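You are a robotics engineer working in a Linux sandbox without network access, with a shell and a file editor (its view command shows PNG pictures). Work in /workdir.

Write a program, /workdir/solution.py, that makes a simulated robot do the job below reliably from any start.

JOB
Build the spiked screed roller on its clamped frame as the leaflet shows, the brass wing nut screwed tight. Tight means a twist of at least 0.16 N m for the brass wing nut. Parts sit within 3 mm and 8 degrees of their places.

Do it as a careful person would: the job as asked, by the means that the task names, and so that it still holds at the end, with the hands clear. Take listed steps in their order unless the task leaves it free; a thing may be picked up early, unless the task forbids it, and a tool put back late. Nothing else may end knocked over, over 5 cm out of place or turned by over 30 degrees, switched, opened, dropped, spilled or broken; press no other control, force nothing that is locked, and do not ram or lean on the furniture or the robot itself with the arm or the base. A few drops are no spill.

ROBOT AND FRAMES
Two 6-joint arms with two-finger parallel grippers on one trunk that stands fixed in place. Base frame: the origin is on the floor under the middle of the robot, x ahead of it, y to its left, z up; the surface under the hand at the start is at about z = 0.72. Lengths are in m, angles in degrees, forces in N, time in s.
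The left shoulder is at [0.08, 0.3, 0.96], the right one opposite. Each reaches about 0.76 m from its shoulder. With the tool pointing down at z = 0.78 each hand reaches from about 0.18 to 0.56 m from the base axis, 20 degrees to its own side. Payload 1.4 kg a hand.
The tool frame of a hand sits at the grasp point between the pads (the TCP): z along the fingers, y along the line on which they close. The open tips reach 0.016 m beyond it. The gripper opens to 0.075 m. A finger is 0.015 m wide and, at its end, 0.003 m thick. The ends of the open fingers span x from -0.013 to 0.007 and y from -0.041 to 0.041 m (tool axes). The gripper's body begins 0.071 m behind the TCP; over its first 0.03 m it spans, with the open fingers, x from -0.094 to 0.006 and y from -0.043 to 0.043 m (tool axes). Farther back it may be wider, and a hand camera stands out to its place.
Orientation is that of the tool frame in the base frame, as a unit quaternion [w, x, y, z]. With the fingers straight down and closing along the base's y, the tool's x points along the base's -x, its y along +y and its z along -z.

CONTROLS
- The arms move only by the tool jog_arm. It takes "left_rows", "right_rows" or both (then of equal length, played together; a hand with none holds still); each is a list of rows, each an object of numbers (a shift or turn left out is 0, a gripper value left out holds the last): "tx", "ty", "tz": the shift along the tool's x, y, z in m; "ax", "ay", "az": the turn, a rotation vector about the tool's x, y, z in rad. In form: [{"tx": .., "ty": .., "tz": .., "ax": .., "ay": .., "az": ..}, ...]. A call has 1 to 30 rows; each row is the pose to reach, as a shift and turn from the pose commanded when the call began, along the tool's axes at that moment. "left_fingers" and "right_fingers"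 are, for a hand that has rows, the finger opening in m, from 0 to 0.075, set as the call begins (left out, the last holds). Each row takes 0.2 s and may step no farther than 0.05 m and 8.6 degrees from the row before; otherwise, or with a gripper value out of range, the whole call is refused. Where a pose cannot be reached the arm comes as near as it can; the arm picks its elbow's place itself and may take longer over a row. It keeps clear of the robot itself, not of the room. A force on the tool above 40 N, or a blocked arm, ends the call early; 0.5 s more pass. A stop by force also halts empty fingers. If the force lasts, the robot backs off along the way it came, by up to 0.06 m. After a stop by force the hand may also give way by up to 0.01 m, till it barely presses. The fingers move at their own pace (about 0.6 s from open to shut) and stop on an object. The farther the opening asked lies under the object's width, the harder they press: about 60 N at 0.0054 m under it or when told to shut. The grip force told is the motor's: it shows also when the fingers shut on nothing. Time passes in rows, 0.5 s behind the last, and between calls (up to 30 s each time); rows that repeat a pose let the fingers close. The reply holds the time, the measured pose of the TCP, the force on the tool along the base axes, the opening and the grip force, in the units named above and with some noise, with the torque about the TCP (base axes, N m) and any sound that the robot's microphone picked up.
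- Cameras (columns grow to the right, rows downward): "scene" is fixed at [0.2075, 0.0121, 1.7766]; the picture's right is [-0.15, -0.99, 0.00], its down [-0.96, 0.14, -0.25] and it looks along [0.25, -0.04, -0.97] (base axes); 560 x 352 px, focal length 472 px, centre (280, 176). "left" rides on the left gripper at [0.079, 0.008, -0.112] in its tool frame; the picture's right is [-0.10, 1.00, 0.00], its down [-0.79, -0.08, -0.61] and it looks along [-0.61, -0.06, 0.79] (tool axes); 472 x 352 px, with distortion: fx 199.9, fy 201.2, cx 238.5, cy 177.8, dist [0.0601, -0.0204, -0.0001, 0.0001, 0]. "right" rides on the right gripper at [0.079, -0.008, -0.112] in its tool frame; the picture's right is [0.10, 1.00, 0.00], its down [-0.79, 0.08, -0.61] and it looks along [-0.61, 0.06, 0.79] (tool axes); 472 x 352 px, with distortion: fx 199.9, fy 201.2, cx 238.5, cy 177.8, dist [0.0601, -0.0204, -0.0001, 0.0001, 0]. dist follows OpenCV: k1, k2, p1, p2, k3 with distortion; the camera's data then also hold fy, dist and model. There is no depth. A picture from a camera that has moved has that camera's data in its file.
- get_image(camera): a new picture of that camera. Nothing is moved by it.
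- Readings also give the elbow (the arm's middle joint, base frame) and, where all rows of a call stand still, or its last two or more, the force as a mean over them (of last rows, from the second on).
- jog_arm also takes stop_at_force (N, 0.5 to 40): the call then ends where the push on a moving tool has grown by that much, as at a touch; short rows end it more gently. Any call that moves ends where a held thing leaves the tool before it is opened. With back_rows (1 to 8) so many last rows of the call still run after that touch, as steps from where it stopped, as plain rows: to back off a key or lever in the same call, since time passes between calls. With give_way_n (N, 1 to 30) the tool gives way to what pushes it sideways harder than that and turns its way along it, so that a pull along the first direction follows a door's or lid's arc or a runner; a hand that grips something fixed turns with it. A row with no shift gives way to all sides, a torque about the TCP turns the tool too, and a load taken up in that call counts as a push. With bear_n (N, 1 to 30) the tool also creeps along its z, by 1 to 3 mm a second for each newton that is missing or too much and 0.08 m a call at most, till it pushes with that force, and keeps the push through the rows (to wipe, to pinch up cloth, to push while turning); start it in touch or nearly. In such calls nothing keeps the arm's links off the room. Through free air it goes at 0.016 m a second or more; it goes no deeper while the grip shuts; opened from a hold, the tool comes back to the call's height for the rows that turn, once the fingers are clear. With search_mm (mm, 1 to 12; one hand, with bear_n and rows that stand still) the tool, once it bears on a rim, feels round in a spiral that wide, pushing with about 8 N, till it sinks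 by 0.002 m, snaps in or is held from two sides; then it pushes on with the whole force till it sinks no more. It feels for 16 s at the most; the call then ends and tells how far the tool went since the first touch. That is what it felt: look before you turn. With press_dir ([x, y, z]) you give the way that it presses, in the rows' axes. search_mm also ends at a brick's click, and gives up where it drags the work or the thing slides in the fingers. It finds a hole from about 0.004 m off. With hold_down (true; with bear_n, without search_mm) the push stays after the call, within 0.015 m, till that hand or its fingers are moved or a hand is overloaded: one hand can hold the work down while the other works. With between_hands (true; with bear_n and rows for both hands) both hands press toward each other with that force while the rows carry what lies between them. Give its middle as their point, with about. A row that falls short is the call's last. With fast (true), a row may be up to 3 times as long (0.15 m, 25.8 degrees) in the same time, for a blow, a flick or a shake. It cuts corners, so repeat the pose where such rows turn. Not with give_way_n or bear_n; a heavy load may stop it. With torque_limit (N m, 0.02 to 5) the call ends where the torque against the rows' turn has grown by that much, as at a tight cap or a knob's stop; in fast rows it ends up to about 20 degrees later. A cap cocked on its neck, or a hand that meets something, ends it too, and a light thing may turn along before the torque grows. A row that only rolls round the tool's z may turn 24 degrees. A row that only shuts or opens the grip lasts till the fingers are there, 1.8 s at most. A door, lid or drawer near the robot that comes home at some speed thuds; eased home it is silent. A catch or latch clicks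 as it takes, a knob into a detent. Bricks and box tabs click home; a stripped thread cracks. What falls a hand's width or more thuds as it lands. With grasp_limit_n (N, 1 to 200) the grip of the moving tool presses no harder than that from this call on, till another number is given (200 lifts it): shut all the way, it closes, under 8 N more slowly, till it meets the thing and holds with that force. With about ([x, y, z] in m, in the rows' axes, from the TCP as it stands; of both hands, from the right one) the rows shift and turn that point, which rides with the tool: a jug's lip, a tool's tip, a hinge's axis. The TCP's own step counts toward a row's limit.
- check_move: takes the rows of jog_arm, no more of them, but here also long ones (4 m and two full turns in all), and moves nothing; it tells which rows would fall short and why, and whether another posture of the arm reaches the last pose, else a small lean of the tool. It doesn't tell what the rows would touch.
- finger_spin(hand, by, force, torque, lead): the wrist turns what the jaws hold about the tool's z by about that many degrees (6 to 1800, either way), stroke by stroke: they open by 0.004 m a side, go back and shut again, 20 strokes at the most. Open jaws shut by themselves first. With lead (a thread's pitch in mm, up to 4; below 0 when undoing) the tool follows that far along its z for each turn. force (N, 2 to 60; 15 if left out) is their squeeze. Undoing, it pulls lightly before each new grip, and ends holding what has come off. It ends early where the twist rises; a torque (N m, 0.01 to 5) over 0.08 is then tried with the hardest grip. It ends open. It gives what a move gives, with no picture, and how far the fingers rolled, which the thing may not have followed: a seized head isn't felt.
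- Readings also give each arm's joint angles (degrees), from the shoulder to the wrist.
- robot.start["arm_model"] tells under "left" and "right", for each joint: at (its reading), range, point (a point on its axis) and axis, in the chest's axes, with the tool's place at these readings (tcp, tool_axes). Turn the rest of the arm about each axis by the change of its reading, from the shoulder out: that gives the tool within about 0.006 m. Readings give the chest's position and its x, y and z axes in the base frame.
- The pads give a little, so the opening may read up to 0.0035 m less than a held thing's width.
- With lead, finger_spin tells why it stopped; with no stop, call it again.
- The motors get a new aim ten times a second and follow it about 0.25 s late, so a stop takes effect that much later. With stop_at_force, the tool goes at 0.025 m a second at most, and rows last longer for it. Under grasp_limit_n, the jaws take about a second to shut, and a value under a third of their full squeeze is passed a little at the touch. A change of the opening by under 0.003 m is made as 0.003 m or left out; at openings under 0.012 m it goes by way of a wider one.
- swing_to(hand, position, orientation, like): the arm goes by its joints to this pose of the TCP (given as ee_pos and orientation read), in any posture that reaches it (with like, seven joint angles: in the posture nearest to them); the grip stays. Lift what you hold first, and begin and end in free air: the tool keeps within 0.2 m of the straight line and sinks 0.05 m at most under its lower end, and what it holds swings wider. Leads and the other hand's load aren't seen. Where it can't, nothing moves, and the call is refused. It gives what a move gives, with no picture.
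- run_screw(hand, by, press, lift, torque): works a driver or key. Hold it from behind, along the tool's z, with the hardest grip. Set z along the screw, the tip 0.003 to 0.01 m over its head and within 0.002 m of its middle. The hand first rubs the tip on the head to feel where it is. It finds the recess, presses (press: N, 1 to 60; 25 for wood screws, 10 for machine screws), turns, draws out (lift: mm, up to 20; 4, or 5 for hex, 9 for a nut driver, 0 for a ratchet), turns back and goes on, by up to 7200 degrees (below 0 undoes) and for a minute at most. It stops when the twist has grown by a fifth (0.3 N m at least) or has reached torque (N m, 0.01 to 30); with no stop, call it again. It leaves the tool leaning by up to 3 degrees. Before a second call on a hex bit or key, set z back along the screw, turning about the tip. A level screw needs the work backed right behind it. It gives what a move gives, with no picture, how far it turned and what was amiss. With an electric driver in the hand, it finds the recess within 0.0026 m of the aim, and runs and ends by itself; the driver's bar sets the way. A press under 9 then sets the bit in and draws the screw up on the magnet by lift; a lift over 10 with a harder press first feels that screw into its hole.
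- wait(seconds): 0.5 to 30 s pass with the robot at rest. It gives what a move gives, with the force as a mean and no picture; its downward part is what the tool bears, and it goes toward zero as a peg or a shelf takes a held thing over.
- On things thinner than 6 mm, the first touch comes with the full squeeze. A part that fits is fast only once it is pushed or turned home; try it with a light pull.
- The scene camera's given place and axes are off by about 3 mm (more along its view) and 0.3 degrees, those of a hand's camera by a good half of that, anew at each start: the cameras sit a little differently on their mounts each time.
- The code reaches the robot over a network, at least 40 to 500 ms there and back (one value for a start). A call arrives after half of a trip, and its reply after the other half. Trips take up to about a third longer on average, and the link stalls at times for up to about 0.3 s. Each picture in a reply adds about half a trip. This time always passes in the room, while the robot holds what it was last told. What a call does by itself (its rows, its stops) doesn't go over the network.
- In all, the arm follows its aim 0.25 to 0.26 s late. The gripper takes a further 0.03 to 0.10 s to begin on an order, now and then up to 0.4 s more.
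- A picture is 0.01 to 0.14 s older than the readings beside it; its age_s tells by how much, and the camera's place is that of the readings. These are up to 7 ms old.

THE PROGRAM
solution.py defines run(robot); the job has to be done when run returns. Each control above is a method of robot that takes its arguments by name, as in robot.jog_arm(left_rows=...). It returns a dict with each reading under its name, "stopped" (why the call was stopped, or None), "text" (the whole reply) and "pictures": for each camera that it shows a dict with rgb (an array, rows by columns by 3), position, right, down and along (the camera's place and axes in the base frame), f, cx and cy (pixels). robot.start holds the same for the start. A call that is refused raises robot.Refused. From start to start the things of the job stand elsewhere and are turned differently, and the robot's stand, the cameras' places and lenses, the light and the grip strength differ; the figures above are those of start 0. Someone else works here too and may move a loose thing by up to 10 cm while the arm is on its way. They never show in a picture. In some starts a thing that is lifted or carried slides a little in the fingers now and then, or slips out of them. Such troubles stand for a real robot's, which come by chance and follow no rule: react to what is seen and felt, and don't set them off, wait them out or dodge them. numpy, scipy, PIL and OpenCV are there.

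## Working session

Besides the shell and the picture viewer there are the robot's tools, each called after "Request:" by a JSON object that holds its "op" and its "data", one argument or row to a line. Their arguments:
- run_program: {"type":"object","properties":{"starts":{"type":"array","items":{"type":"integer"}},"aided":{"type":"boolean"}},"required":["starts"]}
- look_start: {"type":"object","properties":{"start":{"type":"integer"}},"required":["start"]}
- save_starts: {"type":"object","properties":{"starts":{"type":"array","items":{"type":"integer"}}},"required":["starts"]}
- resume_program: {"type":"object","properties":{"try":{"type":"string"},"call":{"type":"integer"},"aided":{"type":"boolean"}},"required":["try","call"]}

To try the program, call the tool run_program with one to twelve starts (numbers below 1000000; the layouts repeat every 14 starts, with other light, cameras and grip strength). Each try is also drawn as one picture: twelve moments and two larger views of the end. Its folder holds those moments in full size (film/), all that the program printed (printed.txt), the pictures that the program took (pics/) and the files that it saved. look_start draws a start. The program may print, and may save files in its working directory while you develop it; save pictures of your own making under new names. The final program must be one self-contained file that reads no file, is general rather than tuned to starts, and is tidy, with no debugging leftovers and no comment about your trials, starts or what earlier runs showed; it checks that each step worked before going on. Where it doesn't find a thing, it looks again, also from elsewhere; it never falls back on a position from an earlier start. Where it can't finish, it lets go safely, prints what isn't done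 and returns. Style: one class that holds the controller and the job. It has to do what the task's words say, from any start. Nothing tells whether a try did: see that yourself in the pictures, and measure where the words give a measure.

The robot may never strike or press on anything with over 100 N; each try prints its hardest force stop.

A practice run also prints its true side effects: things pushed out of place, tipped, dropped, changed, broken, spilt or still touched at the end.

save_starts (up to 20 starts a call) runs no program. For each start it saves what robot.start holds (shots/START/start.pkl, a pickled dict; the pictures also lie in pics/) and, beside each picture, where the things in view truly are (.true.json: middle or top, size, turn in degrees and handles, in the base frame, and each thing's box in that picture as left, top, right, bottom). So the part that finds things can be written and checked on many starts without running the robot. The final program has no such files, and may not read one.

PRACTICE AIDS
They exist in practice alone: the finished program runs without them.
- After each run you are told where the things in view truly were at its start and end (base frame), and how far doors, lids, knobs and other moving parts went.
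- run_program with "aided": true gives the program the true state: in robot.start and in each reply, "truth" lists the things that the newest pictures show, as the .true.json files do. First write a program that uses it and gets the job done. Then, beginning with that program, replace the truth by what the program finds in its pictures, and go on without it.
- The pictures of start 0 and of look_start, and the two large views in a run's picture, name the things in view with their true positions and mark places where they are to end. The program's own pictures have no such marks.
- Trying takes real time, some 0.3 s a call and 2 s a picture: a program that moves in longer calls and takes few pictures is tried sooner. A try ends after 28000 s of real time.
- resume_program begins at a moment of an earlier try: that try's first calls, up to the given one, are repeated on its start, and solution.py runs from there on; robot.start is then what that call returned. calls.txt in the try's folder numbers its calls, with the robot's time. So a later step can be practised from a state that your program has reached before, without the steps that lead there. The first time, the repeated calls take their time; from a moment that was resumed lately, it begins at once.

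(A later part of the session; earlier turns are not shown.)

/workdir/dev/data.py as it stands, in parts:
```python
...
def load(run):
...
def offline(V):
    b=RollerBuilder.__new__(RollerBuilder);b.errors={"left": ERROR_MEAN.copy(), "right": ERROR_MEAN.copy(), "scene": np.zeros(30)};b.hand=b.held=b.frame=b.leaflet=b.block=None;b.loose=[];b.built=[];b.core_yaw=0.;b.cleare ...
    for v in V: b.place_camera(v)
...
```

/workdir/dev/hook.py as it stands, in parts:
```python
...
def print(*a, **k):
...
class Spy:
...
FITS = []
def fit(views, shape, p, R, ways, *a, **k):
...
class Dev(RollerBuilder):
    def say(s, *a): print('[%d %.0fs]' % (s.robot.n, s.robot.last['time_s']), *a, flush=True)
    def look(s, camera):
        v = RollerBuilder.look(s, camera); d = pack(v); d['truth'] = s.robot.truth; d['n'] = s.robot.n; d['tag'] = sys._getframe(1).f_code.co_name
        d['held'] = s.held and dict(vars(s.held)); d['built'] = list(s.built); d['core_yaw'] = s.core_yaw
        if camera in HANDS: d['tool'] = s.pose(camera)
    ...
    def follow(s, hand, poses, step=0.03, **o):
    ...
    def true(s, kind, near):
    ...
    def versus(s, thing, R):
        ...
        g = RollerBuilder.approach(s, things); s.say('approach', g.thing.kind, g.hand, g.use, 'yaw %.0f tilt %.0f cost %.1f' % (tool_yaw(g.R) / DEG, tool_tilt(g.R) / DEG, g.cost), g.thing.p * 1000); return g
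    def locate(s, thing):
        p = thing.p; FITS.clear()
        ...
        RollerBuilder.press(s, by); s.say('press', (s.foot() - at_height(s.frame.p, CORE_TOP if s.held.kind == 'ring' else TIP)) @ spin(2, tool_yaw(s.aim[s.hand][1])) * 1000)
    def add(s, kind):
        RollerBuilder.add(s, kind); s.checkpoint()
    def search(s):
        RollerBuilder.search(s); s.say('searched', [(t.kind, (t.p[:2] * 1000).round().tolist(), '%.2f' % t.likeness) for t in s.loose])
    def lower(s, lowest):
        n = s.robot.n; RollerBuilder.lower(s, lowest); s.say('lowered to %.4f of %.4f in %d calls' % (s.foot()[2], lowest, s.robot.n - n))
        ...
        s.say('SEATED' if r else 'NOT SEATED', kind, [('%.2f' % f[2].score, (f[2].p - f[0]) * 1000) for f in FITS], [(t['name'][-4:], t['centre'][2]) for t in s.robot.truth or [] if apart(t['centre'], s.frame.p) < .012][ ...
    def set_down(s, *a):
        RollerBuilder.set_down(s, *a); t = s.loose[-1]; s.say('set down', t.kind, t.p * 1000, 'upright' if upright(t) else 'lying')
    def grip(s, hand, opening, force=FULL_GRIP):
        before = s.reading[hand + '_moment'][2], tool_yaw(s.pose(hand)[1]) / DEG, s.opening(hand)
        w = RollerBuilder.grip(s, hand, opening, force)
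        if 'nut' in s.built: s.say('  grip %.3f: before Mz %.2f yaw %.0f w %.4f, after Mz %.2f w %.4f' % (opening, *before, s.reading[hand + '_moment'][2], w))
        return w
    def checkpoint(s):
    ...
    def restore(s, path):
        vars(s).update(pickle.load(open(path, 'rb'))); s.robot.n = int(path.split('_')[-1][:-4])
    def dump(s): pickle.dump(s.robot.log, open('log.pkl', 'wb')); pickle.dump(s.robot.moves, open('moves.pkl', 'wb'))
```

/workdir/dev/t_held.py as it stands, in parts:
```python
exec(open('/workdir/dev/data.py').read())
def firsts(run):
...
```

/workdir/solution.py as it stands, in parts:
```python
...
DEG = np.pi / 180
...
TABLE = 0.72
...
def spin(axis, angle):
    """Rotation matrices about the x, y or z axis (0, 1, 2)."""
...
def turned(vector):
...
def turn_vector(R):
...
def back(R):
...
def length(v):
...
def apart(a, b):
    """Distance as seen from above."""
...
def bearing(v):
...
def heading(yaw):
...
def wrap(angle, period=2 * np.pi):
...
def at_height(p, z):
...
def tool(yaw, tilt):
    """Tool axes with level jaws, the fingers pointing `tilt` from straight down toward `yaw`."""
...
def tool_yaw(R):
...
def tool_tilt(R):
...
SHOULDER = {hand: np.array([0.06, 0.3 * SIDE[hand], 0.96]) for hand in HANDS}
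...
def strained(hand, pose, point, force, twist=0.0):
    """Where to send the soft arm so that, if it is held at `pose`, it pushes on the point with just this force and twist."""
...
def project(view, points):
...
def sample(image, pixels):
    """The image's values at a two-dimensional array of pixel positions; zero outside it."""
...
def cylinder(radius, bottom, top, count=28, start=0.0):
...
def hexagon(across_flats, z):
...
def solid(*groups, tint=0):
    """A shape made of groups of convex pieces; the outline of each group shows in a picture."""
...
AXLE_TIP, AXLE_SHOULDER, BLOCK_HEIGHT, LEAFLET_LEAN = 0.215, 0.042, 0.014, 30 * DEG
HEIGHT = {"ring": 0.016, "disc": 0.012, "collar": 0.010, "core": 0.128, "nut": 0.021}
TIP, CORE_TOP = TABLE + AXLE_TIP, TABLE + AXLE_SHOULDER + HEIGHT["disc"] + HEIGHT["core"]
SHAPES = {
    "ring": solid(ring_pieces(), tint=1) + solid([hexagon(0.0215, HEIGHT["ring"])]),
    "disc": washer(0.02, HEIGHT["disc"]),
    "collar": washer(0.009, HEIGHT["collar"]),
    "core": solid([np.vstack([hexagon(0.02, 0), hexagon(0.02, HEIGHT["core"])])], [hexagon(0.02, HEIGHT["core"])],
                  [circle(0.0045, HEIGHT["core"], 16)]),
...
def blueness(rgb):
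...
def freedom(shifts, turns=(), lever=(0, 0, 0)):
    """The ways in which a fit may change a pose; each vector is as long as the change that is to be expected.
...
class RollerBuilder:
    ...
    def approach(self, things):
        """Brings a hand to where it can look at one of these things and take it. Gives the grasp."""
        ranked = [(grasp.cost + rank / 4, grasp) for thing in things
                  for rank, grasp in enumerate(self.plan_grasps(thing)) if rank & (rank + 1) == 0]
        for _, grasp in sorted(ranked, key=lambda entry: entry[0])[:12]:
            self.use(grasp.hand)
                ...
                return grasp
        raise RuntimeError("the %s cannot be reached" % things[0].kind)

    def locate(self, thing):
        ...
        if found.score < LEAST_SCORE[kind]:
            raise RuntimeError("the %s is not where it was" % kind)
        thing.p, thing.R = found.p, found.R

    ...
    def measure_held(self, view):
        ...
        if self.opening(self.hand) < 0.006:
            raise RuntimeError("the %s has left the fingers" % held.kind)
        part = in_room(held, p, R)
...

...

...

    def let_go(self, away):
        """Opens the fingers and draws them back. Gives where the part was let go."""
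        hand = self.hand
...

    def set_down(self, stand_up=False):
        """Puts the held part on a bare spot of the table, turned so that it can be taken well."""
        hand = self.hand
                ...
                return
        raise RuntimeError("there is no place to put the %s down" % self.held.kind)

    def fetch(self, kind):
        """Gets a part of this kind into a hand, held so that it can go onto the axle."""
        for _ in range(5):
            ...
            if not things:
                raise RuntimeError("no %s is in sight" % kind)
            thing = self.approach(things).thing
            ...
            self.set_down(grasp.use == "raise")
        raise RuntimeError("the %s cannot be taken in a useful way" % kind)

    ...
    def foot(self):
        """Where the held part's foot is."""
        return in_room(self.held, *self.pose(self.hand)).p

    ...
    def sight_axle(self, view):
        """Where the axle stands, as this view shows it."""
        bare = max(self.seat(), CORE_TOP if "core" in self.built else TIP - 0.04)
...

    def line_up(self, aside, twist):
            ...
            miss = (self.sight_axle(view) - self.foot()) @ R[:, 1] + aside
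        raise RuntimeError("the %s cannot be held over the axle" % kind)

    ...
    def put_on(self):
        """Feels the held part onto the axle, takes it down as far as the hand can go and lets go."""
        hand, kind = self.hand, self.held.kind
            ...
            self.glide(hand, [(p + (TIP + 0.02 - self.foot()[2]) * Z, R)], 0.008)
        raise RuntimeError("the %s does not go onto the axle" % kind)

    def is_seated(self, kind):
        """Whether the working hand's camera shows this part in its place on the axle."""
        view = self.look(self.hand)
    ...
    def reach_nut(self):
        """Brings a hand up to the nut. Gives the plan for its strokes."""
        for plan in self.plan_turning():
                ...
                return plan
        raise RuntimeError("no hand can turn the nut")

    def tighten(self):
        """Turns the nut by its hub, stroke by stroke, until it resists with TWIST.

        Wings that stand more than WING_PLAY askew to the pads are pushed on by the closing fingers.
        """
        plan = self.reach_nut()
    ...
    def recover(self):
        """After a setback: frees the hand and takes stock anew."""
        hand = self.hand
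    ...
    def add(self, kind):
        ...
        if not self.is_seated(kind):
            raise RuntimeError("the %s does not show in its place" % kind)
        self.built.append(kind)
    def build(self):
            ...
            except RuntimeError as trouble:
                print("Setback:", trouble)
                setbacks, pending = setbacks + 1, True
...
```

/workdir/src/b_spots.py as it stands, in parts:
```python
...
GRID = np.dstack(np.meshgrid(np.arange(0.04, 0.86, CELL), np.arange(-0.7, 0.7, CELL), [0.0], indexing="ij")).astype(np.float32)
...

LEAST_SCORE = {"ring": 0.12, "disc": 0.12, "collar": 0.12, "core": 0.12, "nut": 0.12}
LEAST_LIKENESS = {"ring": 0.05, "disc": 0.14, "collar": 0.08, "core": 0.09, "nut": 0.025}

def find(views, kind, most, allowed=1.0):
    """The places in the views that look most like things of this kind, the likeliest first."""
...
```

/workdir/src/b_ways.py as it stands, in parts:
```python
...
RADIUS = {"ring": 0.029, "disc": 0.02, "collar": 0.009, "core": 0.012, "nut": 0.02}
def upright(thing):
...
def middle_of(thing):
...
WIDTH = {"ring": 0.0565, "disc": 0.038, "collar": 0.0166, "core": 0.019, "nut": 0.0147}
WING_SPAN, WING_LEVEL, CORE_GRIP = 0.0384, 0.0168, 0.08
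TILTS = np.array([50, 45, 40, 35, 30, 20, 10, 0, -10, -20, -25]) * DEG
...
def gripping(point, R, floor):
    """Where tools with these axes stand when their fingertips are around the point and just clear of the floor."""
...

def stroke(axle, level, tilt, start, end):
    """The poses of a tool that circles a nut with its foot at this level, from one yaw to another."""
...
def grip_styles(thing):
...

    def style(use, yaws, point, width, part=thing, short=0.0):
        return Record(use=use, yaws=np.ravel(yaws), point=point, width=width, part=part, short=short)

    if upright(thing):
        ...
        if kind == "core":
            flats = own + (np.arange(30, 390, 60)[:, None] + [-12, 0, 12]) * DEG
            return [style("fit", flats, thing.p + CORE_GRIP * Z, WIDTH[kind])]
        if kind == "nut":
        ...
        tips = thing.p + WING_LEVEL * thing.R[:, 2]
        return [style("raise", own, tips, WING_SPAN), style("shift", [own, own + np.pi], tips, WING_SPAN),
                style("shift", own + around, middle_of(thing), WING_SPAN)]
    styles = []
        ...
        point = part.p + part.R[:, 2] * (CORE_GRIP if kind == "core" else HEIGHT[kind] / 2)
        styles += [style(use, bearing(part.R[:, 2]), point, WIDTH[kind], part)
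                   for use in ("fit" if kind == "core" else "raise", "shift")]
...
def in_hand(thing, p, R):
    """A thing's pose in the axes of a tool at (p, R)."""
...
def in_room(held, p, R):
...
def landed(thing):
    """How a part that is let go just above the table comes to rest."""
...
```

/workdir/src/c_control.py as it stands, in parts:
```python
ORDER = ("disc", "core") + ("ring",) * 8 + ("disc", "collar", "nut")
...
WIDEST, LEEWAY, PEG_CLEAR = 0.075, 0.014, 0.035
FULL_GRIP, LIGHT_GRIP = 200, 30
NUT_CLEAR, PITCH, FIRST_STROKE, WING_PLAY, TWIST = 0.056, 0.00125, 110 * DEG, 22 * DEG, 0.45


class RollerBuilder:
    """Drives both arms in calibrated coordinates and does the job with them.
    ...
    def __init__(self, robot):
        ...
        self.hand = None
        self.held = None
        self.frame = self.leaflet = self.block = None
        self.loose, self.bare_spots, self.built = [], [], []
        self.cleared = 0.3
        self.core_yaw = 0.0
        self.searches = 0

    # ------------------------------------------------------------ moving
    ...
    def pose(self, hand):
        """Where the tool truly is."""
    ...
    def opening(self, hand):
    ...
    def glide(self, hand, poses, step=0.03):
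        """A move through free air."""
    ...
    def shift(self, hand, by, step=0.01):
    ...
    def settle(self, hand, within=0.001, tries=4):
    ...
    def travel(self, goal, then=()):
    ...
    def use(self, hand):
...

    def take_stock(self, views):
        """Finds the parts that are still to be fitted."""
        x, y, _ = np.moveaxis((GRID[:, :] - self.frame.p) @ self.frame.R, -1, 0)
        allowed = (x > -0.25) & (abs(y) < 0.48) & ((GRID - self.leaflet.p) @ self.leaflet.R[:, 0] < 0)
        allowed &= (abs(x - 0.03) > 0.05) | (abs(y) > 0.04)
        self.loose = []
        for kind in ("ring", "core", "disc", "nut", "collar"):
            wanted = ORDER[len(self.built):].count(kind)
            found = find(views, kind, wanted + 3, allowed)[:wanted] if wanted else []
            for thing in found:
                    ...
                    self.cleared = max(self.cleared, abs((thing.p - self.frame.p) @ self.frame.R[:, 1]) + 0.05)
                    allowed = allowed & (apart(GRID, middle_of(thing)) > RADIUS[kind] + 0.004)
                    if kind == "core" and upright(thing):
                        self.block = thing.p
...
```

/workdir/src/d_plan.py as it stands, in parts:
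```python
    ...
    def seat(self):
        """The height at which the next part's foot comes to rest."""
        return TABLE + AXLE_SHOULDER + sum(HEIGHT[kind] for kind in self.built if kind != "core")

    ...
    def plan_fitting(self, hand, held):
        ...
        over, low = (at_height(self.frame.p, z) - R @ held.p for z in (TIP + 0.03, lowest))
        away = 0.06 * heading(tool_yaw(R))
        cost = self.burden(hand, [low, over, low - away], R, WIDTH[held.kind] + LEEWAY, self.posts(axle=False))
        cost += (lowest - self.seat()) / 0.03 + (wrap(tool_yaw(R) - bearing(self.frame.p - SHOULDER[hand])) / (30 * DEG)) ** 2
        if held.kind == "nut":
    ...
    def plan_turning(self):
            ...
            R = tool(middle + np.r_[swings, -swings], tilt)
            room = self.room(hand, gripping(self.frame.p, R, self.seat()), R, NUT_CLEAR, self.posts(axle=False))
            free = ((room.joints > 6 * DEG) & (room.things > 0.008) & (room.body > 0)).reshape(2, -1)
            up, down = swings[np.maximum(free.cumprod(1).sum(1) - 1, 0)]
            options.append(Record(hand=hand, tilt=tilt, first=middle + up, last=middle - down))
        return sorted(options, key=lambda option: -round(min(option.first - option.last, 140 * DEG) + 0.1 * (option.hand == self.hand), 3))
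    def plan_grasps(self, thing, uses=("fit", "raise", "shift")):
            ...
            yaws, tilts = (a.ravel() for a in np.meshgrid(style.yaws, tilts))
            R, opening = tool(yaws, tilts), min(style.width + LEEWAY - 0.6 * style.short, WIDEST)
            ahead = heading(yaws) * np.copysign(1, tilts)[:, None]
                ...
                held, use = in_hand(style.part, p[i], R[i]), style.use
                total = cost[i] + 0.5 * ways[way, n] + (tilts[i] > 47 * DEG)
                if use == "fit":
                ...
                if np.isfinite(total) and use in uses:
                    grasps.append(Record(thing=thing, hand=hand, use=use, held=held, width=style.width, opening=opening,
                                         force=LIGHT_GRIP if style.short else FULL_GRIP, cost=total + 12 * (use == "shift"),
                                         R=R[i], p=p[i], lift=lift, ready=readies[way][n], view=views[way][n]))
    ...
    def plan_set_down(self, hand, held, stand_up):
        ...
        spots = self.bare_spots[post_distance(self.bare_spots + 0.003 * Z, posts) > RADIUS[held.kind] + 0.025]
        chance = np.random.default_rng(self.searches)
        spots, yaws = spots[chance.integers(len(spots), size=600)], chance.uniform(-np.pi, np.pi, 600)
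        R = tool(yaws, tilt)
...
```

```bash
cd /workdir && cp -r src /tmp/src_v1 && cat > src/e_job.py <<'E'

    # ------------------------------------------------------------ taking parts

    def forget(self, thing):
        self.loose = [other for other in self.loose if other is not thing]

    def approach(self, things):
        """Brings a hand to where it can look at one of these things and take it. Gives the grasp.

        After misses it chooses more freely, so as not to repeat them.
        """
        ranked = [(grasp.cost + rank / 4 + self.chance.uniform(0, min(self.misses, 4)), grasp) for thing in things
                  for rank, grasp in enumerate(self.plan_grasps(thing)) if rank & (rank + 1) == 0]
        for _, grasp in sorted(ranked, key=lambda entry: entry[0])[:16]:
            self.use(grasp.hand)
            if abs(self.opening(grasp.hand) - grasp.opening) > 0.003:
                self.grip(grasp.hand, grasp.opening)
            if self.travel((grasp.view, grasp.R), then=[(grasp.ready, grasp.R), (grasp.p, grasp.R)]):
                return grasp
        raise RuntimeError("the %s cannot be reached" % things[0].kind)

    def locate(self, grasp):
        """Measures the part with the hand's camera and lets the grasp follow. False if it has to be planned anew."""
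        thing, view = grasp.thing, self.look(self.hand)
        kind, turns = thing.kind, [3 * DEG * Z] * (thing.kind in KEYED or not upright(thing))
        found = fit([view], SHAPES[kind], thing.p, thing.R, freedom([0.0025 * X, 0.0025 * Y], turns), (2, 1, 0.5))
        near = found
        if found.score < 1.4 * LEAST_SCORE[kind] or kind == "nut":
            allowed = self.open_ground(thing) & (apart(GRID, thing.p) < 0.13)
            other = max(find([view], kind, 2, allowed), key=lambda other: other.score, default=found)
            found = other if other.score > 1.1 * found.score else found
        if found.score < LEAST_SCORE[kind]:
            raise RuntimeError("the %s is not where it was" % kind)
        turn, moved = found.R @ thing.R.T, apart(found.p, thing.p)
        grasp.p, grasp.ready, grasp.view = (found.p + turn @ (p - thing.p) for p in (grasp.p, grasp.ready, grasp.view))
        grasp.R, thing.p, thing.R = turn @ grasp.R, found.p, found.R
        return found is near and moved < 0.007

    def pick_up(self, grasp):
        """Takes the part, after a last look from close by. False if it is not there or not felt in the fingers."""
        hand, thing, R = grasp.hand, grasp.thing, grasp.R
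        self.glide(hand, [(grasp.ready, R)])
        self.settle(hand, 0.002, 2)
        found = fit([self.look(hand)], SHAPES[thing.kind], thing.p, thing.R, freedom([0.0015 * R[:, 1], 0.0015 * Z]))
        taken = found.score > 0.7 * LEAST_SCORE[thing.kind]
        if taken:
            self.glide(hand, [(grasp.p + (found.p - thing.p) @ R[:, 1] * R[:, 1], R)], 0.01)
            missing = self.settle(hand)
            taken = length(missing) < 0.005 and abs(self.grip(hand, 0, grasp.force) - grasp.width) < grasp.leeway
        if not taken:
            self.lead[hand] = np.zeros(3)
            self.grip(hand, grasp.opening)
            self.glide(hand, [(grasp.ready, R), (grasp.view, R)], 0.015)
            return False
        self.forget(thing)
        self.held = self.gripped = Record(kind=thing.kind, p=grasp.held.p + missing @ R * [1, 0, 1], R=grasp.held.R)
        self.shift(hand, grasp.lift * Z)
        self.glide(hand, [(grasp.ready, R), (grasp.view, R)], 0.015)
        return True

    def measure_held(self, view):
        """Finds how the part sits in the fingers. False if it has slid far from where it was gripped."""
        kind, (p, R) = self.held.kind, self.pose(self.hand)
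        if self.opening(self.hand) < 0.006:
            raise RuntimeError("the %s has left the fingers" % kind)
        part = in_room(self.gripped, p, R)
        twists = [2 * DEG * part.R[:, 2]] * (kind in KEYED)
        found = fit([view], SHAPES[kind], part.p, part.R, freedom([0.001 * R[:, 1], 0.0015 * Z], twists), stiffness=0.01)
        steady = found.score > HELD_SCORE[kind]
        if not steady:
            ways = freedom([0.001 * R[:, 1], 0.005 * R[:, 0], 0.005 * R[:, 2]], [8 * DEG * R[:, 1]] + twists,
                           part.p - p - 0.012 * R[:, 2])
            other = fit([view], SHAPES[kind], part.p, part.R, ways, (3, 1.3, 0.5), 0.01)
            steady = other.score < 1.2 * found.score and found.score > 0.7 * HELD_SCORE[kind]
            found = found if steady else other
        found.kind = kind
        self.held = in_hand(found, p, R)
        return steady

    def let_go(self, away):
        """Opens the fingers and draws them back. Gives where the part was let go."""
        hand = self.hand
        part, self.held = in_room(self.held, *self.pose(hand)), None
        self.grip(hand, max(self.opening(hand), WIDTH[part.kind]) + LEEWAY)
        self.shift(hand, away, 0.015)
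        return part

    def set_down(self, stand_up=False):
        """Puts the held part on a bare spot of the table, turned so that it can be taken well."""
        hand = self.hand
        for spot in self.plan_set_down(hand, self.held, stand_up)[:8]:
            if self.travel((spot.p + 0.06 * Z, spot.R), then=[(spot.p, spot.R)]):
                self.glide(hand, [(spot.p + 0.012 * Z, spot.R)], 0.015)
                self.settle(hand, 0.002, 2)
                self.glide(hand, [(spot.p, spot.R)], 0.004)
                self.settle(hand, 0.001, 2)
                self.loose.append(landed(self.let_go(0.06 * Z)))
                return
        raise RuntimeError("there is no place to put the %s down" % self.held.kind)

    def fetch(self, kind):
        """Gets a part of this kind into a hand, held so that it can go onto the axle."""
        things = [thing for thing in self.loose if thing.kind == kind]
        for _ in range(14):
            if not things:
                raise RuntimeError("no %s is in sight" % kind)
            grasp = self.approach(things)
            things = [grasp.thing]
            if not self.locate(grasp):
                continue
            if not self.pick_up(grasp):
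                self.misses += 1
                continue
            if grasp.use == "fit":
                return
            if grasp.use == "raise":
                self.measure_held(self.look(self.hand))
            self.set_down(grasp.use == "raise")
            things = self.loose[-1:]
        raise RuntimeError("the %s cannot be taken in a useful way" % kind)

    # ------------------------------------------------------------ fitting parts

    def foot(self):
        """Where the held part's foot is."""
        return in_room(self.held, *self.pose(self.hand)).p

    def holding(self, foot, R, force=(0, 0, 0)):
        """Where to send the tool to have the held part's foot there, pushing with this force (ahead, aside, up)."""
        return strained(self.hand, (foot - R @ self.held.p, R), foot, spin(2, tool_yaw(R)) @ force)

    def sight_axle(self, view):
        """Where the axle stands, as this view shows it."""
        bare = max(self.seat(), CORE_TOP if "core" in self.built else TIP - 0.04)
        shape = solid([cylinder(0.004, bare - TABLE, AXLE_TIP, 16)])
        across = heading(bearing(self.frame.p - view.p) + np.pi / 2)
        return fit([view], shape, self.frame.p, self.frame.R, freedom([0.0015 * across]), stiffness=0.01).p

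    def sight_core(self, view, axle):
        """Corrects the core's turn, which is known from the last part that went on, if the view shows it otherwise."""
        ways = freedom([0.001 * view.R[:, 0], 0.001 * Z], [5 * DEG * Z])
        top = max((fit([view], solid([hexagon(0.02, 0)]), at_height(axle, CORE_TOP), spin(2, self.key_yaw + turn * DEG), ways)
                   for turn in (0, -15, 15, 30)), key=lambda found: found.score)
        if top.score > 0.28 and abs(wrap(bearing(top.R[:, 0]) - self.key_yaw, 60 * DEG)) > 7 * DEG:
            self.key_yaw = bearing(top.R[:, 0])

    def line_up(self):
        """Holds the part over the axle's tip and measures both by eye. Gives the plan for fitting it, and the axle's place."""
        hand, kind = self.hand, self.held.kind
        over = at_height(self.frame.p, TIP + 0.015 + 0.4 * RADIUS[kind])
        plan = self.plan_fitting(hand, self.held)
        for _ in range(3):
            if not plan or not self.travel(self.holding(over, plan.R), then=[
                    self.holding(over, leaned(plan.R)), self.holding(at_height(over, plan.lowest), plan.R)]):
                break
            self.settle(hand, 0.0015, 2)
            view = self.look(hand)
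            if not self.measure_held(view) and kind != "core":
                raise RuntimeError("the %s has slid in the fingers" % kind)
            axle = self.sight_axle(view)
            if kind == "ring":
                self.sight_core(view, axle)
            before, plan = plan, self.plan_fitting(hand, self.held)
            if plan and length(turn_vector(before.R.T @ plan.R)) < 13 * DEG:
                return plan, axle
        raise RuntimeError("the %s cannot be held over the axle" % kind)

    def sweep(self, mouth, R):
        """Wipes the part, its far edge raised, across `mouth` until its hole hooks on, and rights it."""
        hand, ahead = self.hand, heading(tool_yaw(R))
        start, down = mouth - 0.004 * ahead, PUSH[self.held.kind]
        self.glide(hand, [self.holding(at_height(mouth - 0.002 * ahead, self.foot()[2]), leaned(R)),
                          self.holding(start + 0.006 * Z, leaned(R))], 0.008)
        self.settle(hand, 0.001, 2)
        path = [self.holding(start + 0.005 * (1 - s) * Z, leaned(R), (0, 0, -s * s * down)) for s in np.linspace(0.2, 1, 5)]
        path += [self.holding(start + 0.008 * s * ahead, leaned(R), (s * down, 0, -down)) for s in np.linspace(0, 1, 14)]
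        path += [self.holding(mouth + (0.001 + 0.003 * s) * ahead, leaned(R, s), ((1 + s) * down / 2, 0, s - 1 - down))
                 for s in np.linspace(1, 0, 8)]
        self.glide(hand, path)

    def rock(self, R, pushes, down):
        """Presses the part down where it is while pushing it to these sides in turn. Gives where its foot is then."""
        foot = self.foot()
        self.glide(self.hand, [self.holding(foot, R, (2.5 * ahead, 2.5 * aside, -down)) for ahead, aside in pushes], 0.015)
        return self.foot()

    def slide_on(self, mouth, plan):
        """Works the part down the axle as far as the hand can take it. False if the axle is not felt to hold it."""
        for _ in range(3):
            if self.foot()[2] > mouth[2] - 0.011:
                self.rock(plan.R, STAR, 3)
        if self.foot()[2] > mouth[2] - 0.006:
            return False
        ends = [self.rock(plan.R, [(0, aside)], 0.5) for aside in (1, -1)]
        if apart(*ends) > 0.011:
            return False
        centre, catches = np.mean(ends, 0), 0
        while catches < 3 and self.foot()[2] > plan.lowest + 0.003:
            before = self.foot()[2]
            goal = at_height(centre, max(before - 0.025, plan.lowest - 0.001))
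            self.glide(self.hand, [self.holding(goal, plan.R, (0, 0, -0.5))], 0.006)
            if self.foot()[2] > max((before + goal[2]) / 2, plan.lowest + 0.003):
                self.rock(plan.R, STAR, 3)
            catches = catches + 1 if self.foot()[2] > before - 0.003 else 0
        self.glide(self.hand, [self.holding(at_height(centre, self.foot()[2]), plan.R)])
        return True

    def screw_on(self, plan):
        """Turns the nut on the axle's tip while pressing it down. False if a pull then lifts it off."""
        hand, foot = self.hand, self.foot()
        turns = spin(2, -np.linspace(0, FIRST_STROKE, 18)) @ plan.R
        self.glide(hand, [self.holding(foot, R, (0, 0, -3)) for R in turns])
        foot = self.foot()
        self.glide(hand, [self.holding(foot, turns[-1], (0, 0, 3))], 0.004)
        if self.foot()[2] > foot[2] + 0.009:
            return False
        self.glide(hand, [self.holding(foot, turns[-1])], 0.004)
        return True

    def put_on(self):
        """Feels the held part onto the axle, takes it down as far as the hand can go and lets go."""
        hand, kind = self.hand, self.held.kind
        for ahead, aside, twist in RETRIES:
            plan, axle = self.line_up()
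            plan.R = spin(2, twist * DEG * (kind == "ring")) @ plan.R
            mouth = at_height(axle, CORE_TOP if kind == "ring" else TIP) + spin(2, tool_yaw(plan.R)) @ [ahead, aside, 0]
            self.sweep(mouth, plan.R)
            if self.screw_on(plan) if kind == "nut" else self.slide_on(mouth, plan):
                part = self.let_go(0.02 * Z - 0.045 * heading(tool_yaw(self.aim[hand][1])))
                if kind in KEYED:
                    self.key_yaw = bearing(part.R[:, 0])
                return
            p, R = self.pose(hand)
            self.glide(hand, [(p, R), (p + (TIP + 0.025 - self.foot()[2]) * Z, R)], 0.008)
        raise RuntimeError("the %s does not go onto the axle" % kind)

    # ------------------------------------------------------------ checking the stack

    def inspect(self, level):
        """Pictures of the axle at this height, each from another place."""
        for aside, above in ((0, 0.05), (30, 0.05), (-30, 0.05), (0, 0.1), (-15, 0.14)):
            yaw = bearing(self.frame.p - SHOULDER[self.hand]) + aside * DEG
            if self.travel((at_height(self.frame.p - 0.07 * heading(yaw), level + above), tool(yaw, 35 * DEG))):
                yield self.look(self.hand)

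    def sight_fitted(self, view, kind, level):
        """The best fit of this part on the axle, about this height."""
        across = heading(bearing(self.frame.p - view.p) + np.pi / 2)
        ways = freedom([0.001 * across, 0.0015 * Z], [4 * DEG * Z] * (kind in KEYED))
        return fit([view], SHAPES[kind], at_height(self.frame.p, level), spin(2, self.key_yaw), ways)

    def shows_seated(self, view, kind):
        if kind == "ring":
            levels = TABLE + AXLE_SHOULDER + HEIGHT["disc"] + HEIGHT["ring"] * np.arange(0.5, 10)
            around = self.frame.p + 0.0125 * heading(bearing(view.p - self.frame.p) + np.linspace(-20, 20, 5) * DEG)
            probes = np.array([[at_height(p, z) for p in around] for z in levels])
            blue = blueness(view.rgb)
            shown = sample(blue - np.median(blue), project(view, probes)).mean(1) > 0.4
            return (shown == (np.arange(len(levels)) <= self.built.count("ring"))).all()
        level = TIP - 0.0025 if kind == "nut" else self.seat()
        found = self.sight_fitted(view, kind, level)
        return found.score > SEATED_SCORE[kind] and abs(found.p[2] - level) < 0.004

    def is_seated(self, kind):
        """Whether the working hand's camera shows this part in its place on the axle."""
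        return any(self.shows_seated(view, kind) for view in self.inspect(self.seat() + min(HEIGHT[kind], 0.07)))

    # ------------------------------------------------------------ tightening

    def reach_nut(self):
        """Brings a hand up to the nut. Gives the plan for its strokes."""
        for plan in self.plan_turning():
            self.use(plan.hand)
            self.grip(plan.hand, NUT_CLEAR)
            poses = stroke(self.frame.p, TIP, plan.tilt, plan.middle, plan.first)
            p, R = poses[0]
            if self.travel((p - 0.045 * heading(plan.middle) + 0.02 * Z, R),
                           then=poses + stroke(self.frame.p, NUT_SEAT, plan.tilt, plan.first, plan.last)):
                return plan
        raise RuntimeError("no hand can turn the nut")

    def tighten(self):
        """Turns the nut by its hub, stroke by stroke, until it resists with TWIST.

        Wings that stand more than WING_PLAY askew to the pads are pushed on by the closing fingers.
        """
        plan = self.reach_nut()
        hand, yaw, wound, stalls = plan.hand, plan.middle, FIRST_STROKE, 0
        for _ in range(45):
            level = max(TIP - 0.0018 - PITCH * wound / (2 * np.pi), NUT_SEAT)
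            wings = plan.first + WING_REACH - (plan.first + WING_REACH - self.key_yaw) % np.pi
            start = np.clip(wings + 10 * DEG, plan.last, plan.first)
            self.glide(hand, stroke(self.frame.p, level, plan.tilt, yaw, start))
            self.settle(hand, 0.0015, 2)
            idle = self.reading[hand + "_moment"][2]
            if self.grip(hand, 0, LIGHT_GRIP) < 0.008:
                raise RuntimeError("the fingers missed the nut")
            if self.reading[hand + "_moment"][2] - idle < TWIST:
                self.follow(hand, stroke(self.frame.p, level, plan.tilt, start, plan.last), torque_limit=TWIST)
            twist = self.reading[hand + "_moment"][2] - idle
            yaw = start + wrap(tool_yaw(self.pose(hand)[1]) - start)
            self.key_yaw = yaw + min(wings - start, WING_PLAY)
            wound += wings - self.key_yaw
            self.grip(hand, NUT_CLEAR)
            stalls = stalls + 1 if twist > 0.8 * TWIST else 0
            if stalls == 2:
                break
        self.shift(hand, 0.02 * Z - 0.045 * heading(yaw), 0.015)
        found = self.sight_fitted(next(self.inspect(TIP)), "nut", NUT_SEAT)
        print("tight", twist, wound / DEG, found.score, found.p[2] * 1000, wrap(bearing(found.R[:, 0]) - self.key_yaw, np.pi) / DEG)

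    # ------------------------------------------------------------ the job

    def recover(self):
        """After a setback: frees the hand and takes stock anew."""
        hand = self.hand
        if self.held and self.opening(hand) > 0.006:
            self.set_down()
            return
        if hand:
            self.held = None
            self.grip(hand, WIDEST)
        self.search()

    def add(self, kind):
        self.fetch(kind)
        self.put_on()
        if not self.is_seated(kind):
            raise RuntimeError("the %s does not show in its place" % kind)
        self.built.append(kind)
        self.misses = 0

    def build(self):
        setbacks, pending = 0, False
        while len(self.built) < len(ORDER):
            try:
                if pending:
                    self.recover()
                pending = False
                self.add(ORDER[len(self.built)])
            except RuntimeError as trouble:
                print("Setback:", trouble)
                setbacks, pending = setbacks + 1, True
                self.misses += 1
                if setbacks > 3:
                    raise
        self.tighten()
        self.use(None)
E
python - <<'E'
def sub(f,a,b,n=1):
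    s=open(f).read(); assert s.count(a)>=1,(f,a); open(f,'w').write(s.replace(a,b))
c='src/c_control.py';d='src/d_plan.py';w='src/b_ways.py';sp='src/b_spots.py'
sub(c,'''NUT_CLEAR, PITCH, FIRST_STROKE, WING_PLAY, TWIST = 0.056, 0.00125, 110 * DEG, 22 * DEG, 0.45
''','''NUT_SEAT, NUT_CLEAR, PITCH, TWIST = TIP - 0.0095, 0.056, 0.00125, 0.45
FIRST_STROKE, WING_PLAY, WING_REACH = 110 * DEG, 22 * DEG, 50 * DEG
PUSH = {"ring": 2.5, "disc": 2.5, "collar": 2.5, "core": 2.0, "nut": 2.5}
STAR = ((0, 0), (1, 0), (-1, 0), (0.7, 0.7), (-0.7, -0.7), (0.7, -0.7), (-0.7, 0.7), (0, 1), (0, -1), (0, 0))
# Tries at the axle: how far ahead and aside of its measured place, and how many degrees a ring is turned.
RETRIES = ((0, 0, 0), (0, 0, 0), (0.003, 0, 6), (-0.003, 0, -6), (0, 0.0025, 0), (0, -0.0025, 0), (0.006, 0, 12), (-0.006, 0, -12))
''')
sub(c,"        self.held = None\n        self.frame","        self.held = self.gripped = None\n        self.frame")
sub(c,"        self.core_yaw = 0.0\n        self.searches = 0\n","        self.key_yaw = 0.0\n        self.searches = self.misses = 0\n        self.chance = np.random.default_rng(0)\n")
sub(c,'''    def take_stock(self, views):
        """Finds the parts that are still to be fitted."""
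        x, y, _ = np.moveaxis((GRID[:, :] - self.frame.p) @ self.frame.R, -1, 0)
        allowed = (x > -0.25) & (abs(y) < 0.48) & ((GRID - self.leaflet.p) @ self.leaflet.R[:, 0] < 0)
        allowed &= (abs(x - 0.03) > 0.05) | (abs(y) > 0.04)
        self.loose = []
''','''    def open_ground(self, without=None):
        """A map of where a part may lie: before the leaflet, off the frame's plate and clear of the known parts."""
        x, y, _ = np.moveaxis((GRID - self.frame.p) @ self.frame.R, -1, 0)
        free = (x > -0.25) & (abs(y) < 0.48) & ((GRID - self.leaflet.p) @ self.leaflet.R[:, 0] < 0)
        free &= (abs(x - 0.03) > 0.05) | (abs(y) > 0.04)
        for thing in self.loose:
            if thing is not without:
                free &= apart(GRID, middle_of(thing)) > RADIUS[thing.kind] + 0.004
        return free

    def take_stock(self, views):
        """Finds the parts that are still to be fitted."""
        self.loose = []
''')
sub(c,"wanted + 3, allowed)","wanted + 3, self.open_ground())")
sub(c,"                    allowed = allowed & (apart(GRID, middle_of(thing)) > RADIUS[kind] + 0.004)\n","")
sub(d,"self.core_yaw","self.key_yaw")
sub(d,'''for kind in self.built if kind != "core")''','''for kind in self.built if kind not in ("core", "nut"))''')
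sub(d,'''        away = 0.06 * heading(tool_yaw(R))
        cost = self.burden(hand, [low, over, low - away], R, WIDTH[held.kind] + LEEWAY, self.posts(axle=False))
''','''        opening, posts = WIDTH[held.kind] + LEEWAY, self.posts(axle=False)
        cost = np.maximum(self.burden(hand, [low, over, low - 0.045 * heading(tool_yaw(R))], R, opening, posts),
                          self.burden(hand, [at_height(self.frame.p, TIP) - leaned(R) @ held.p], leaned(R), opening, posts))
''')
sub(d,"gripping(self.frame.p, R, self.seat())","gripping(self.frame.p, R, NUT_SEAT)")
sub(d,"Record(hand=hand, tilt=tilt, first","Record(hand=hand, tilt=tilt, middle=middle, first")
sub(d,"R, opening = tool(yaws, tilts), min(style.width + LEEWAY - 0.6 * style.short, WIDEST)","R, opening = tool(yaws, tilts), min(style.span + LEEWAY - 0.6 * style.short, WIDEST)")
sub(d,"width=style.width, opening=opening,","width=style.width, opening=opening,\n                                         leeway=0.008 if use == \"shift\" else 0.004,")
sub(d,"+ (tilts[i] > 47 * DEG)","+ (tilts[i] > 47 * DEG) + style.cost")
sub(d,'''        chance = np.random.default_rng(self.searches)
        spots, yaws = spots[chance.integers(len(spots), size=600)], chance.uniform(-np.pi, np.pi, 600)''','''        spots, yaws = spots[self.chance.integers(len(spots), size=600)], self.chance.uniform(-np.pi, np.pi, 600)''')
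sub(w,'''    def style(use, yaws, point, width, part=thing, short=0.0):
        return Record(use=use, yaws=np.ravel(yaws), point=point, width=width, part=part, short=short)
''','''    def style(use, yaws, point, width, span=0.0, part=thing, short=0.0, cost=0.0):
        return Record(use=use, yaws=np.ravel(yaws), point=point, width=width, span=span or width, part=part, short=short, cost=cost)
''')
sub(w,'''            flats = own + (np.arange(30, 390, 60)[:, None] + [-12, 0, 12]) * DEG
            return [style("fit", flats, thing.p + CORE_GRIP * Z, WIDTH[kind])]''','''            return [style("fit", own + (np.arange(30, 390, 60) + askew) * DEG, thing.p + CORE_GRIP * Z, WIDTH[kind], cost=abs(askew) / 4)
                    for askew in (0, -12, 12)]''')
sub(w,'''                style("shift", own + around, middle_of(thing), WING_SPAN)]''','''                style("shift", own + np.array([[-90], [90]]) * DEG + np.array([-8, 0, 8]) * DEG, thing.p + HUB_HEIGHT / 2 * thing.R[:, 2],
                      HUB_HEIGHT, 0.03)]''')
sub(w,'''style("shift", [own, own + np.pi], tips, WING_SPAN),''','''style("shift", [own, own + np.pi], tips, WING_SPAN, cost=2),''')
sub(w,"point, WIDTH[kind], part)","point, WIDTH[kind], part=part)")
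sub(w,"WING_SPAN, WING_LEVEL, CORE_GRIP = 0.0384, 0.0168, 0.08","WING_SPAN, WING_LEVEL, HUB_HEIGHT, CORE_GRIP = 0.0384, 0.0168, 0.0105, 0.08\nKEYED = (\"core\", \"ring\", \"nut\")")
sub(w,'''def stroke(axle''','''def leaned(R, share=1.0):
    """The tool's axes with the far edge of what it holds raised."""
    return R @ spin(1, -share * 10 * DEG)


def stroke(axle''')
sub(sp,'''LEAST_SCORE = {"ring": 0.12, "disc": 0.12, "collar": 0.12, "core": 0.12, "nut": 0.12}
''','''LEAST_SCORE = {"ring": 0.2, "disc": 0.35, "collar": 0.38, "core": 0.36, "nut": 0.26}
HELD_SCORE = {"ring": 0.33, "disc": 0.5, "collar": 0.5, "core": 0.42, "nut": 0.4}
SEATED_SCORE = {"disc": 0.25, "collar": 0.3, "core": 0.25, "nut": 0.3}
''')
h='dev/hook.py'
s=open(h).read()
a=s.index("    def locate(s, thing):");b=s.index("    def add(s, kind):")
s=s[:a]+'''    def locate(s, g):
        thing = g.thing; p = thing.p; FITS.clear(); r = None
        try: r = RollerBuilder.locate(s, g); return r
        finally: s.say('locate', r, 'score %.2f/%.2f moved' % (FITS[0][2].score, max(f[2].score for f in FITS)), (thing.p - p) @ spin(2, tool_yaw(s.aim[s.hand][1])) * 1000, s.versus(thing, s.aim[s.hand][1]))
    def pick_up(s, g):
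        FITS.clear(); r = None; s.widths = []
        try: r = RollerBuilder.pick_up(s, g); return r
        finally: s.say('picked' if r else 'MISSED', 'close look %.2f' % FITS[0][2].score, (FITS[0][2].p - FITS[0][0]) @ spin(2, tool_yaw(g.R)) * 1000, 'widths', s.widths, 'lead', s.lead[g.hand] * 1000)
    def measure_held(s, view):
        h = s.gripped; FITS.clear(); r = None
        try: r = RollerBuilder.measure_held(s, view); return r
        finally:
            p, R = s.pose(s.hand); A = spin(2, tool_yaw(R))
            s.say('held' if r else 'SLID', ['%.2f' % f[2].score for f in FITS], 'change', (R @ (s.held.p - h.p)) @ A * 1000, turn_vector(s.held.R @ h.R.T) @ R.T @ A / DEG, s.versus(in_room(s.held, p, R), R))
    def sight_axle(s, view):
        a = RollerBuilder.sight_axle(s, view); A = spin(2, tool_yaw(s.aim[s.hand][1])); s.axle_note = 'axle %.2f at %.1f' % (FITS[-1][2].score, (a - s.frame.p) @ A[:, 1] * 1000); return a
    def sight_core(s, view, axle):
        k = s.key_yaw; RollerBuilder.sight_core(s, view, axle); t = s.true('core', axle)
        if k != s.key_yaw: s.say('CORE YAW changed by %.0f' % (wrap(s.key_yaw - k, 60 * DEG) / DEG), t and wrap(s.key_yaw / DEG - t['yaw'], 60))
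    def rel(s): return (s.foot() - s.mouth) @ spin(2, tool_yaw(s.aim[s.hand][1])) * 1000
    def sweep(s, mouth, R):
        s.mouth = mouth; RollerBuilder.sweep(s, mouth, R); s.rocks = []
        s.say('sweep', s.held.kind, s.hand, s.rel(), 'yaw %.0f off %.0f tilt %.0f' % (tool_yaw(R) / DEG, wrap(tool_yaw(R) - bearing(mouth - SHOULDER[s.hand])) / DEG, tool_tilt(R) / DEG), s.axle_note)
    def rock(s, R, pushes, down):
        f = RollerBuilder.rock(s, R, pushes, down); s.rocks.append(('*%.0f' % s.rel()[2]) if len(pushes) > 1 else 't%.1f,%.1f' % tuple(s.rel()[:2])); return f
    def slide_on(s, mouth, plan):
        n = s.robot.n; r = RollerBuilder.slide_on(s, mouth, plan); s.say('slid on' if r else 'NOT ON', *s.rocks, 'to %.4f of %.4f in %d calls' % (s.foot()[2], plan.lowest, s.robot.n - n)); return r
'''+s[b:]
a=s.index("    def lower(s, lowest):");b=s.index("    def set_down(s, *a):")
s=s[:a]+'''    def screw_on(s, plan):
        r = RollerBuilder.screw_on(s, plan); s.say('screw_on', r, s.rel(), [(m[3][0][2] * 1000).round(1) for m in s.robot.moves[-4:]]); return r
    def shows_seated(s, view, kind):
        FITS.clear(); r = RollerBuilder.shows_seated(s, view, kind)
        s.say('SEATED' if r else 'NOT SEATED', kind, [('%.2f' % f[2].score, (f[2].p - f[0]) * 1000) for f in FITS], sorted([(t['centre'][2], t['name'][-4:]) for t in s.robot.truth or [] if apart(t['centre'], s.frame.p) < .012])[-2:]); return r
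'''+s[b:]
s=s.replace("        w = RollerBuilder.grip(s, hand, opening, force)\n","        w = RollerBuilder.grip(s, hand, opening, force); s.widths = getattr(s, 'widths', [])[-3:] + [w]\n")
s=s.replace("d['core_yaw'] = s.core_yaw","d['key_yaw'] = s.key_yaw; d['gripped'] = s.held and dict(vars(s.gripped))")
s=s.replace("vars(s).update(pickle.load(open(path, 'rb')));","vars(s).update(pickle.load(open(path, 'rb'))); s.key_yaw = vars(s).pop('core_yaw', s.key_yaw);")
open(h,'w').write(s)
sub('dev/data.py',"b.core_yaw=0.;","b.key_yaw=0.;b.misses=0;b.chance=np.random.default_rng(0);")
E
cat > dev/tail1.py <<'E'
def run(robot):
    b = Dev(Spy(robot))
    try:
        b.get_bearings(); b.checkpoint(); print('frame', b.frame.p * 1000, [(t.kind[:2], round(float(t.likeness), 2)) for t in b.loose])
        b.build()
    except Exception: print(traceback.format_exc())
    b.dump(); print('END built', len(b.built), 'cpu %.0f' % time.process_time())
E
cat > dev/tail2.py <<'E'
def run(robot):
    b = Dev(Spy(robot)); b.restore(STATE)
    try: b.build()
    except Exception: print(traceback.format_exc())
    b.dump(); print('END built', len(b.built), 'cpu %.0f' % time.process_time())
E
cat > dev/mk.sh <<'E'
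#!/bin/bash
# mk.sh            -> full dev run ; mk.sh RUN N [tail] -> resume build
cd /workdir
if [ -z "$1" ]; then cat src/*.py dev/hook.py dev/tail1.py > solution.py
else (cat src/*.py dev/hook.py; echo "STATE = '/workdir/runs/$1/state_$2.pkl'"; cat dev/${3:-tail2}.py) > solution.py; fi
python -m py_compile solution.py
E
chmod +x dev/mk.sh; dev/mk.sh 024_start0 91
```

```text
(no output)
```

Request:
{"op": "resume_program", "data": {
  "try": "024_start0",
  "call": 91,
  "aided": true
}}

```text
start 0: the program ran to its end; ended at 1185 s after 640 calls; force stops 0; side effects: none; picture: runs/030_start0/film.png
truly, at the start (base frame, m): six-sided core middle [0.508, -0.156, 0.798], turned -96.0 degrees; spike ring middle [0.308, -0.086, 0.728], turned 174.0 degrees; spike ring middle [0.394, -0.1, 0.728], turned -7.0 degrees; spike ring middle [0.439, 0.061, 0.728], turned -27.0 degrees; spike ring middle [0.443, 0.186, 0.728], turned -119.0 degrees; spike ring middle [0.33, 0.232, 0.728], turned 45.0 degrees; spike ring middle [0.539, 0.131, 0.728], turned -2.0 degrees; spike ring middle [0.633, 0.009, 0.728], turned 121.0 degrees; spike ring middle [0.645, 0.155, 0.728], turned -83.0 degrees; end disc middle [0.574, -0.259, 0.726], turned 6.0 degrees; end disc middle [0.433, -0.184, 0.726], turned 179.0 degrees; steel collar middle [0.424, -0.308, 0.725], turned -45.0 degrees; brass wing nut middle [0.434, -0.378, 0.728], turned 26.0 degrees; square walnut block middle [0.413, 0.342, 0.73], turned -91.0 degrees; short walnut block middle [0.343, 0.325, 0.73], turned -91.0 degrees; short walnut block middle [0.483, 0.325, 0.73], turned -89.0 degrees
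truly, at the end (base frame, m): spike ring middle [0.458, -0.05, 0.814], turned 118.0 degrees; spike ring middle [0.458, -0.05, 0.782], turned -2.0 degrees; spike ring middle [0.458, -0.05, 0.798], turned -2.0 degrees; spike ring middle [0.458, -0.05, 0.845], turned -123.0 degrees; spike ring middle [0.458, -0.05, 0.861], turned -3.0 degrees; spike ring middle [0.458, -0.05, 0.829], turned -2.0 degrees; spike ring middle [0.458, -0.051, 0.893], turned 118.0 degrees; spike ring middle [0.458, -0.05, 0.877], turned -122.0 degrees; end disc middle [0.458, -0.05, 0.768], turned 42.0 degrees; end disc middle [0.458, -0.05, 0.908], turned 133.0 degrees; steel collar middle [0.458, -0.051, 0.919], turned 42.0 degrees; brass wing nut middle [0.458, -0.05, 0.936], turned -99.0 degrees; blue mailer left front ear middle [0.315, -0.593, 0.721], turned to -0.0 degrees (shut 90.0, open 0.0); long walnut block middle [0.343, 0.445, 0.73], turned -90.0 degrees; blue mailer left inner wall middle [0.396, -0.514, 0.721], turned to -0.0 degrees (shut 90.0, open 0.0); blue mailer left wall top middle [0.396, -0.547, 0.721], turned to -0.0 degrees (shut 90.0, open 0.0)
truly, parts that move: blue mailer left front ear turns from 90 (shut) to 0 (open) degrees: -0 at the start, -0 to -0 on the way, -0 at the end; blue mailer left inner wall turns from 90 (shut) to 0 (open) degrees: -0 at the start, -0 to -0 on the way, -0 at the end; blue mailer left wall top turns from 90 (shut) to 0 (open) degrees: -0 at the start, -0 to -0 on the way, -0 at the end
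```

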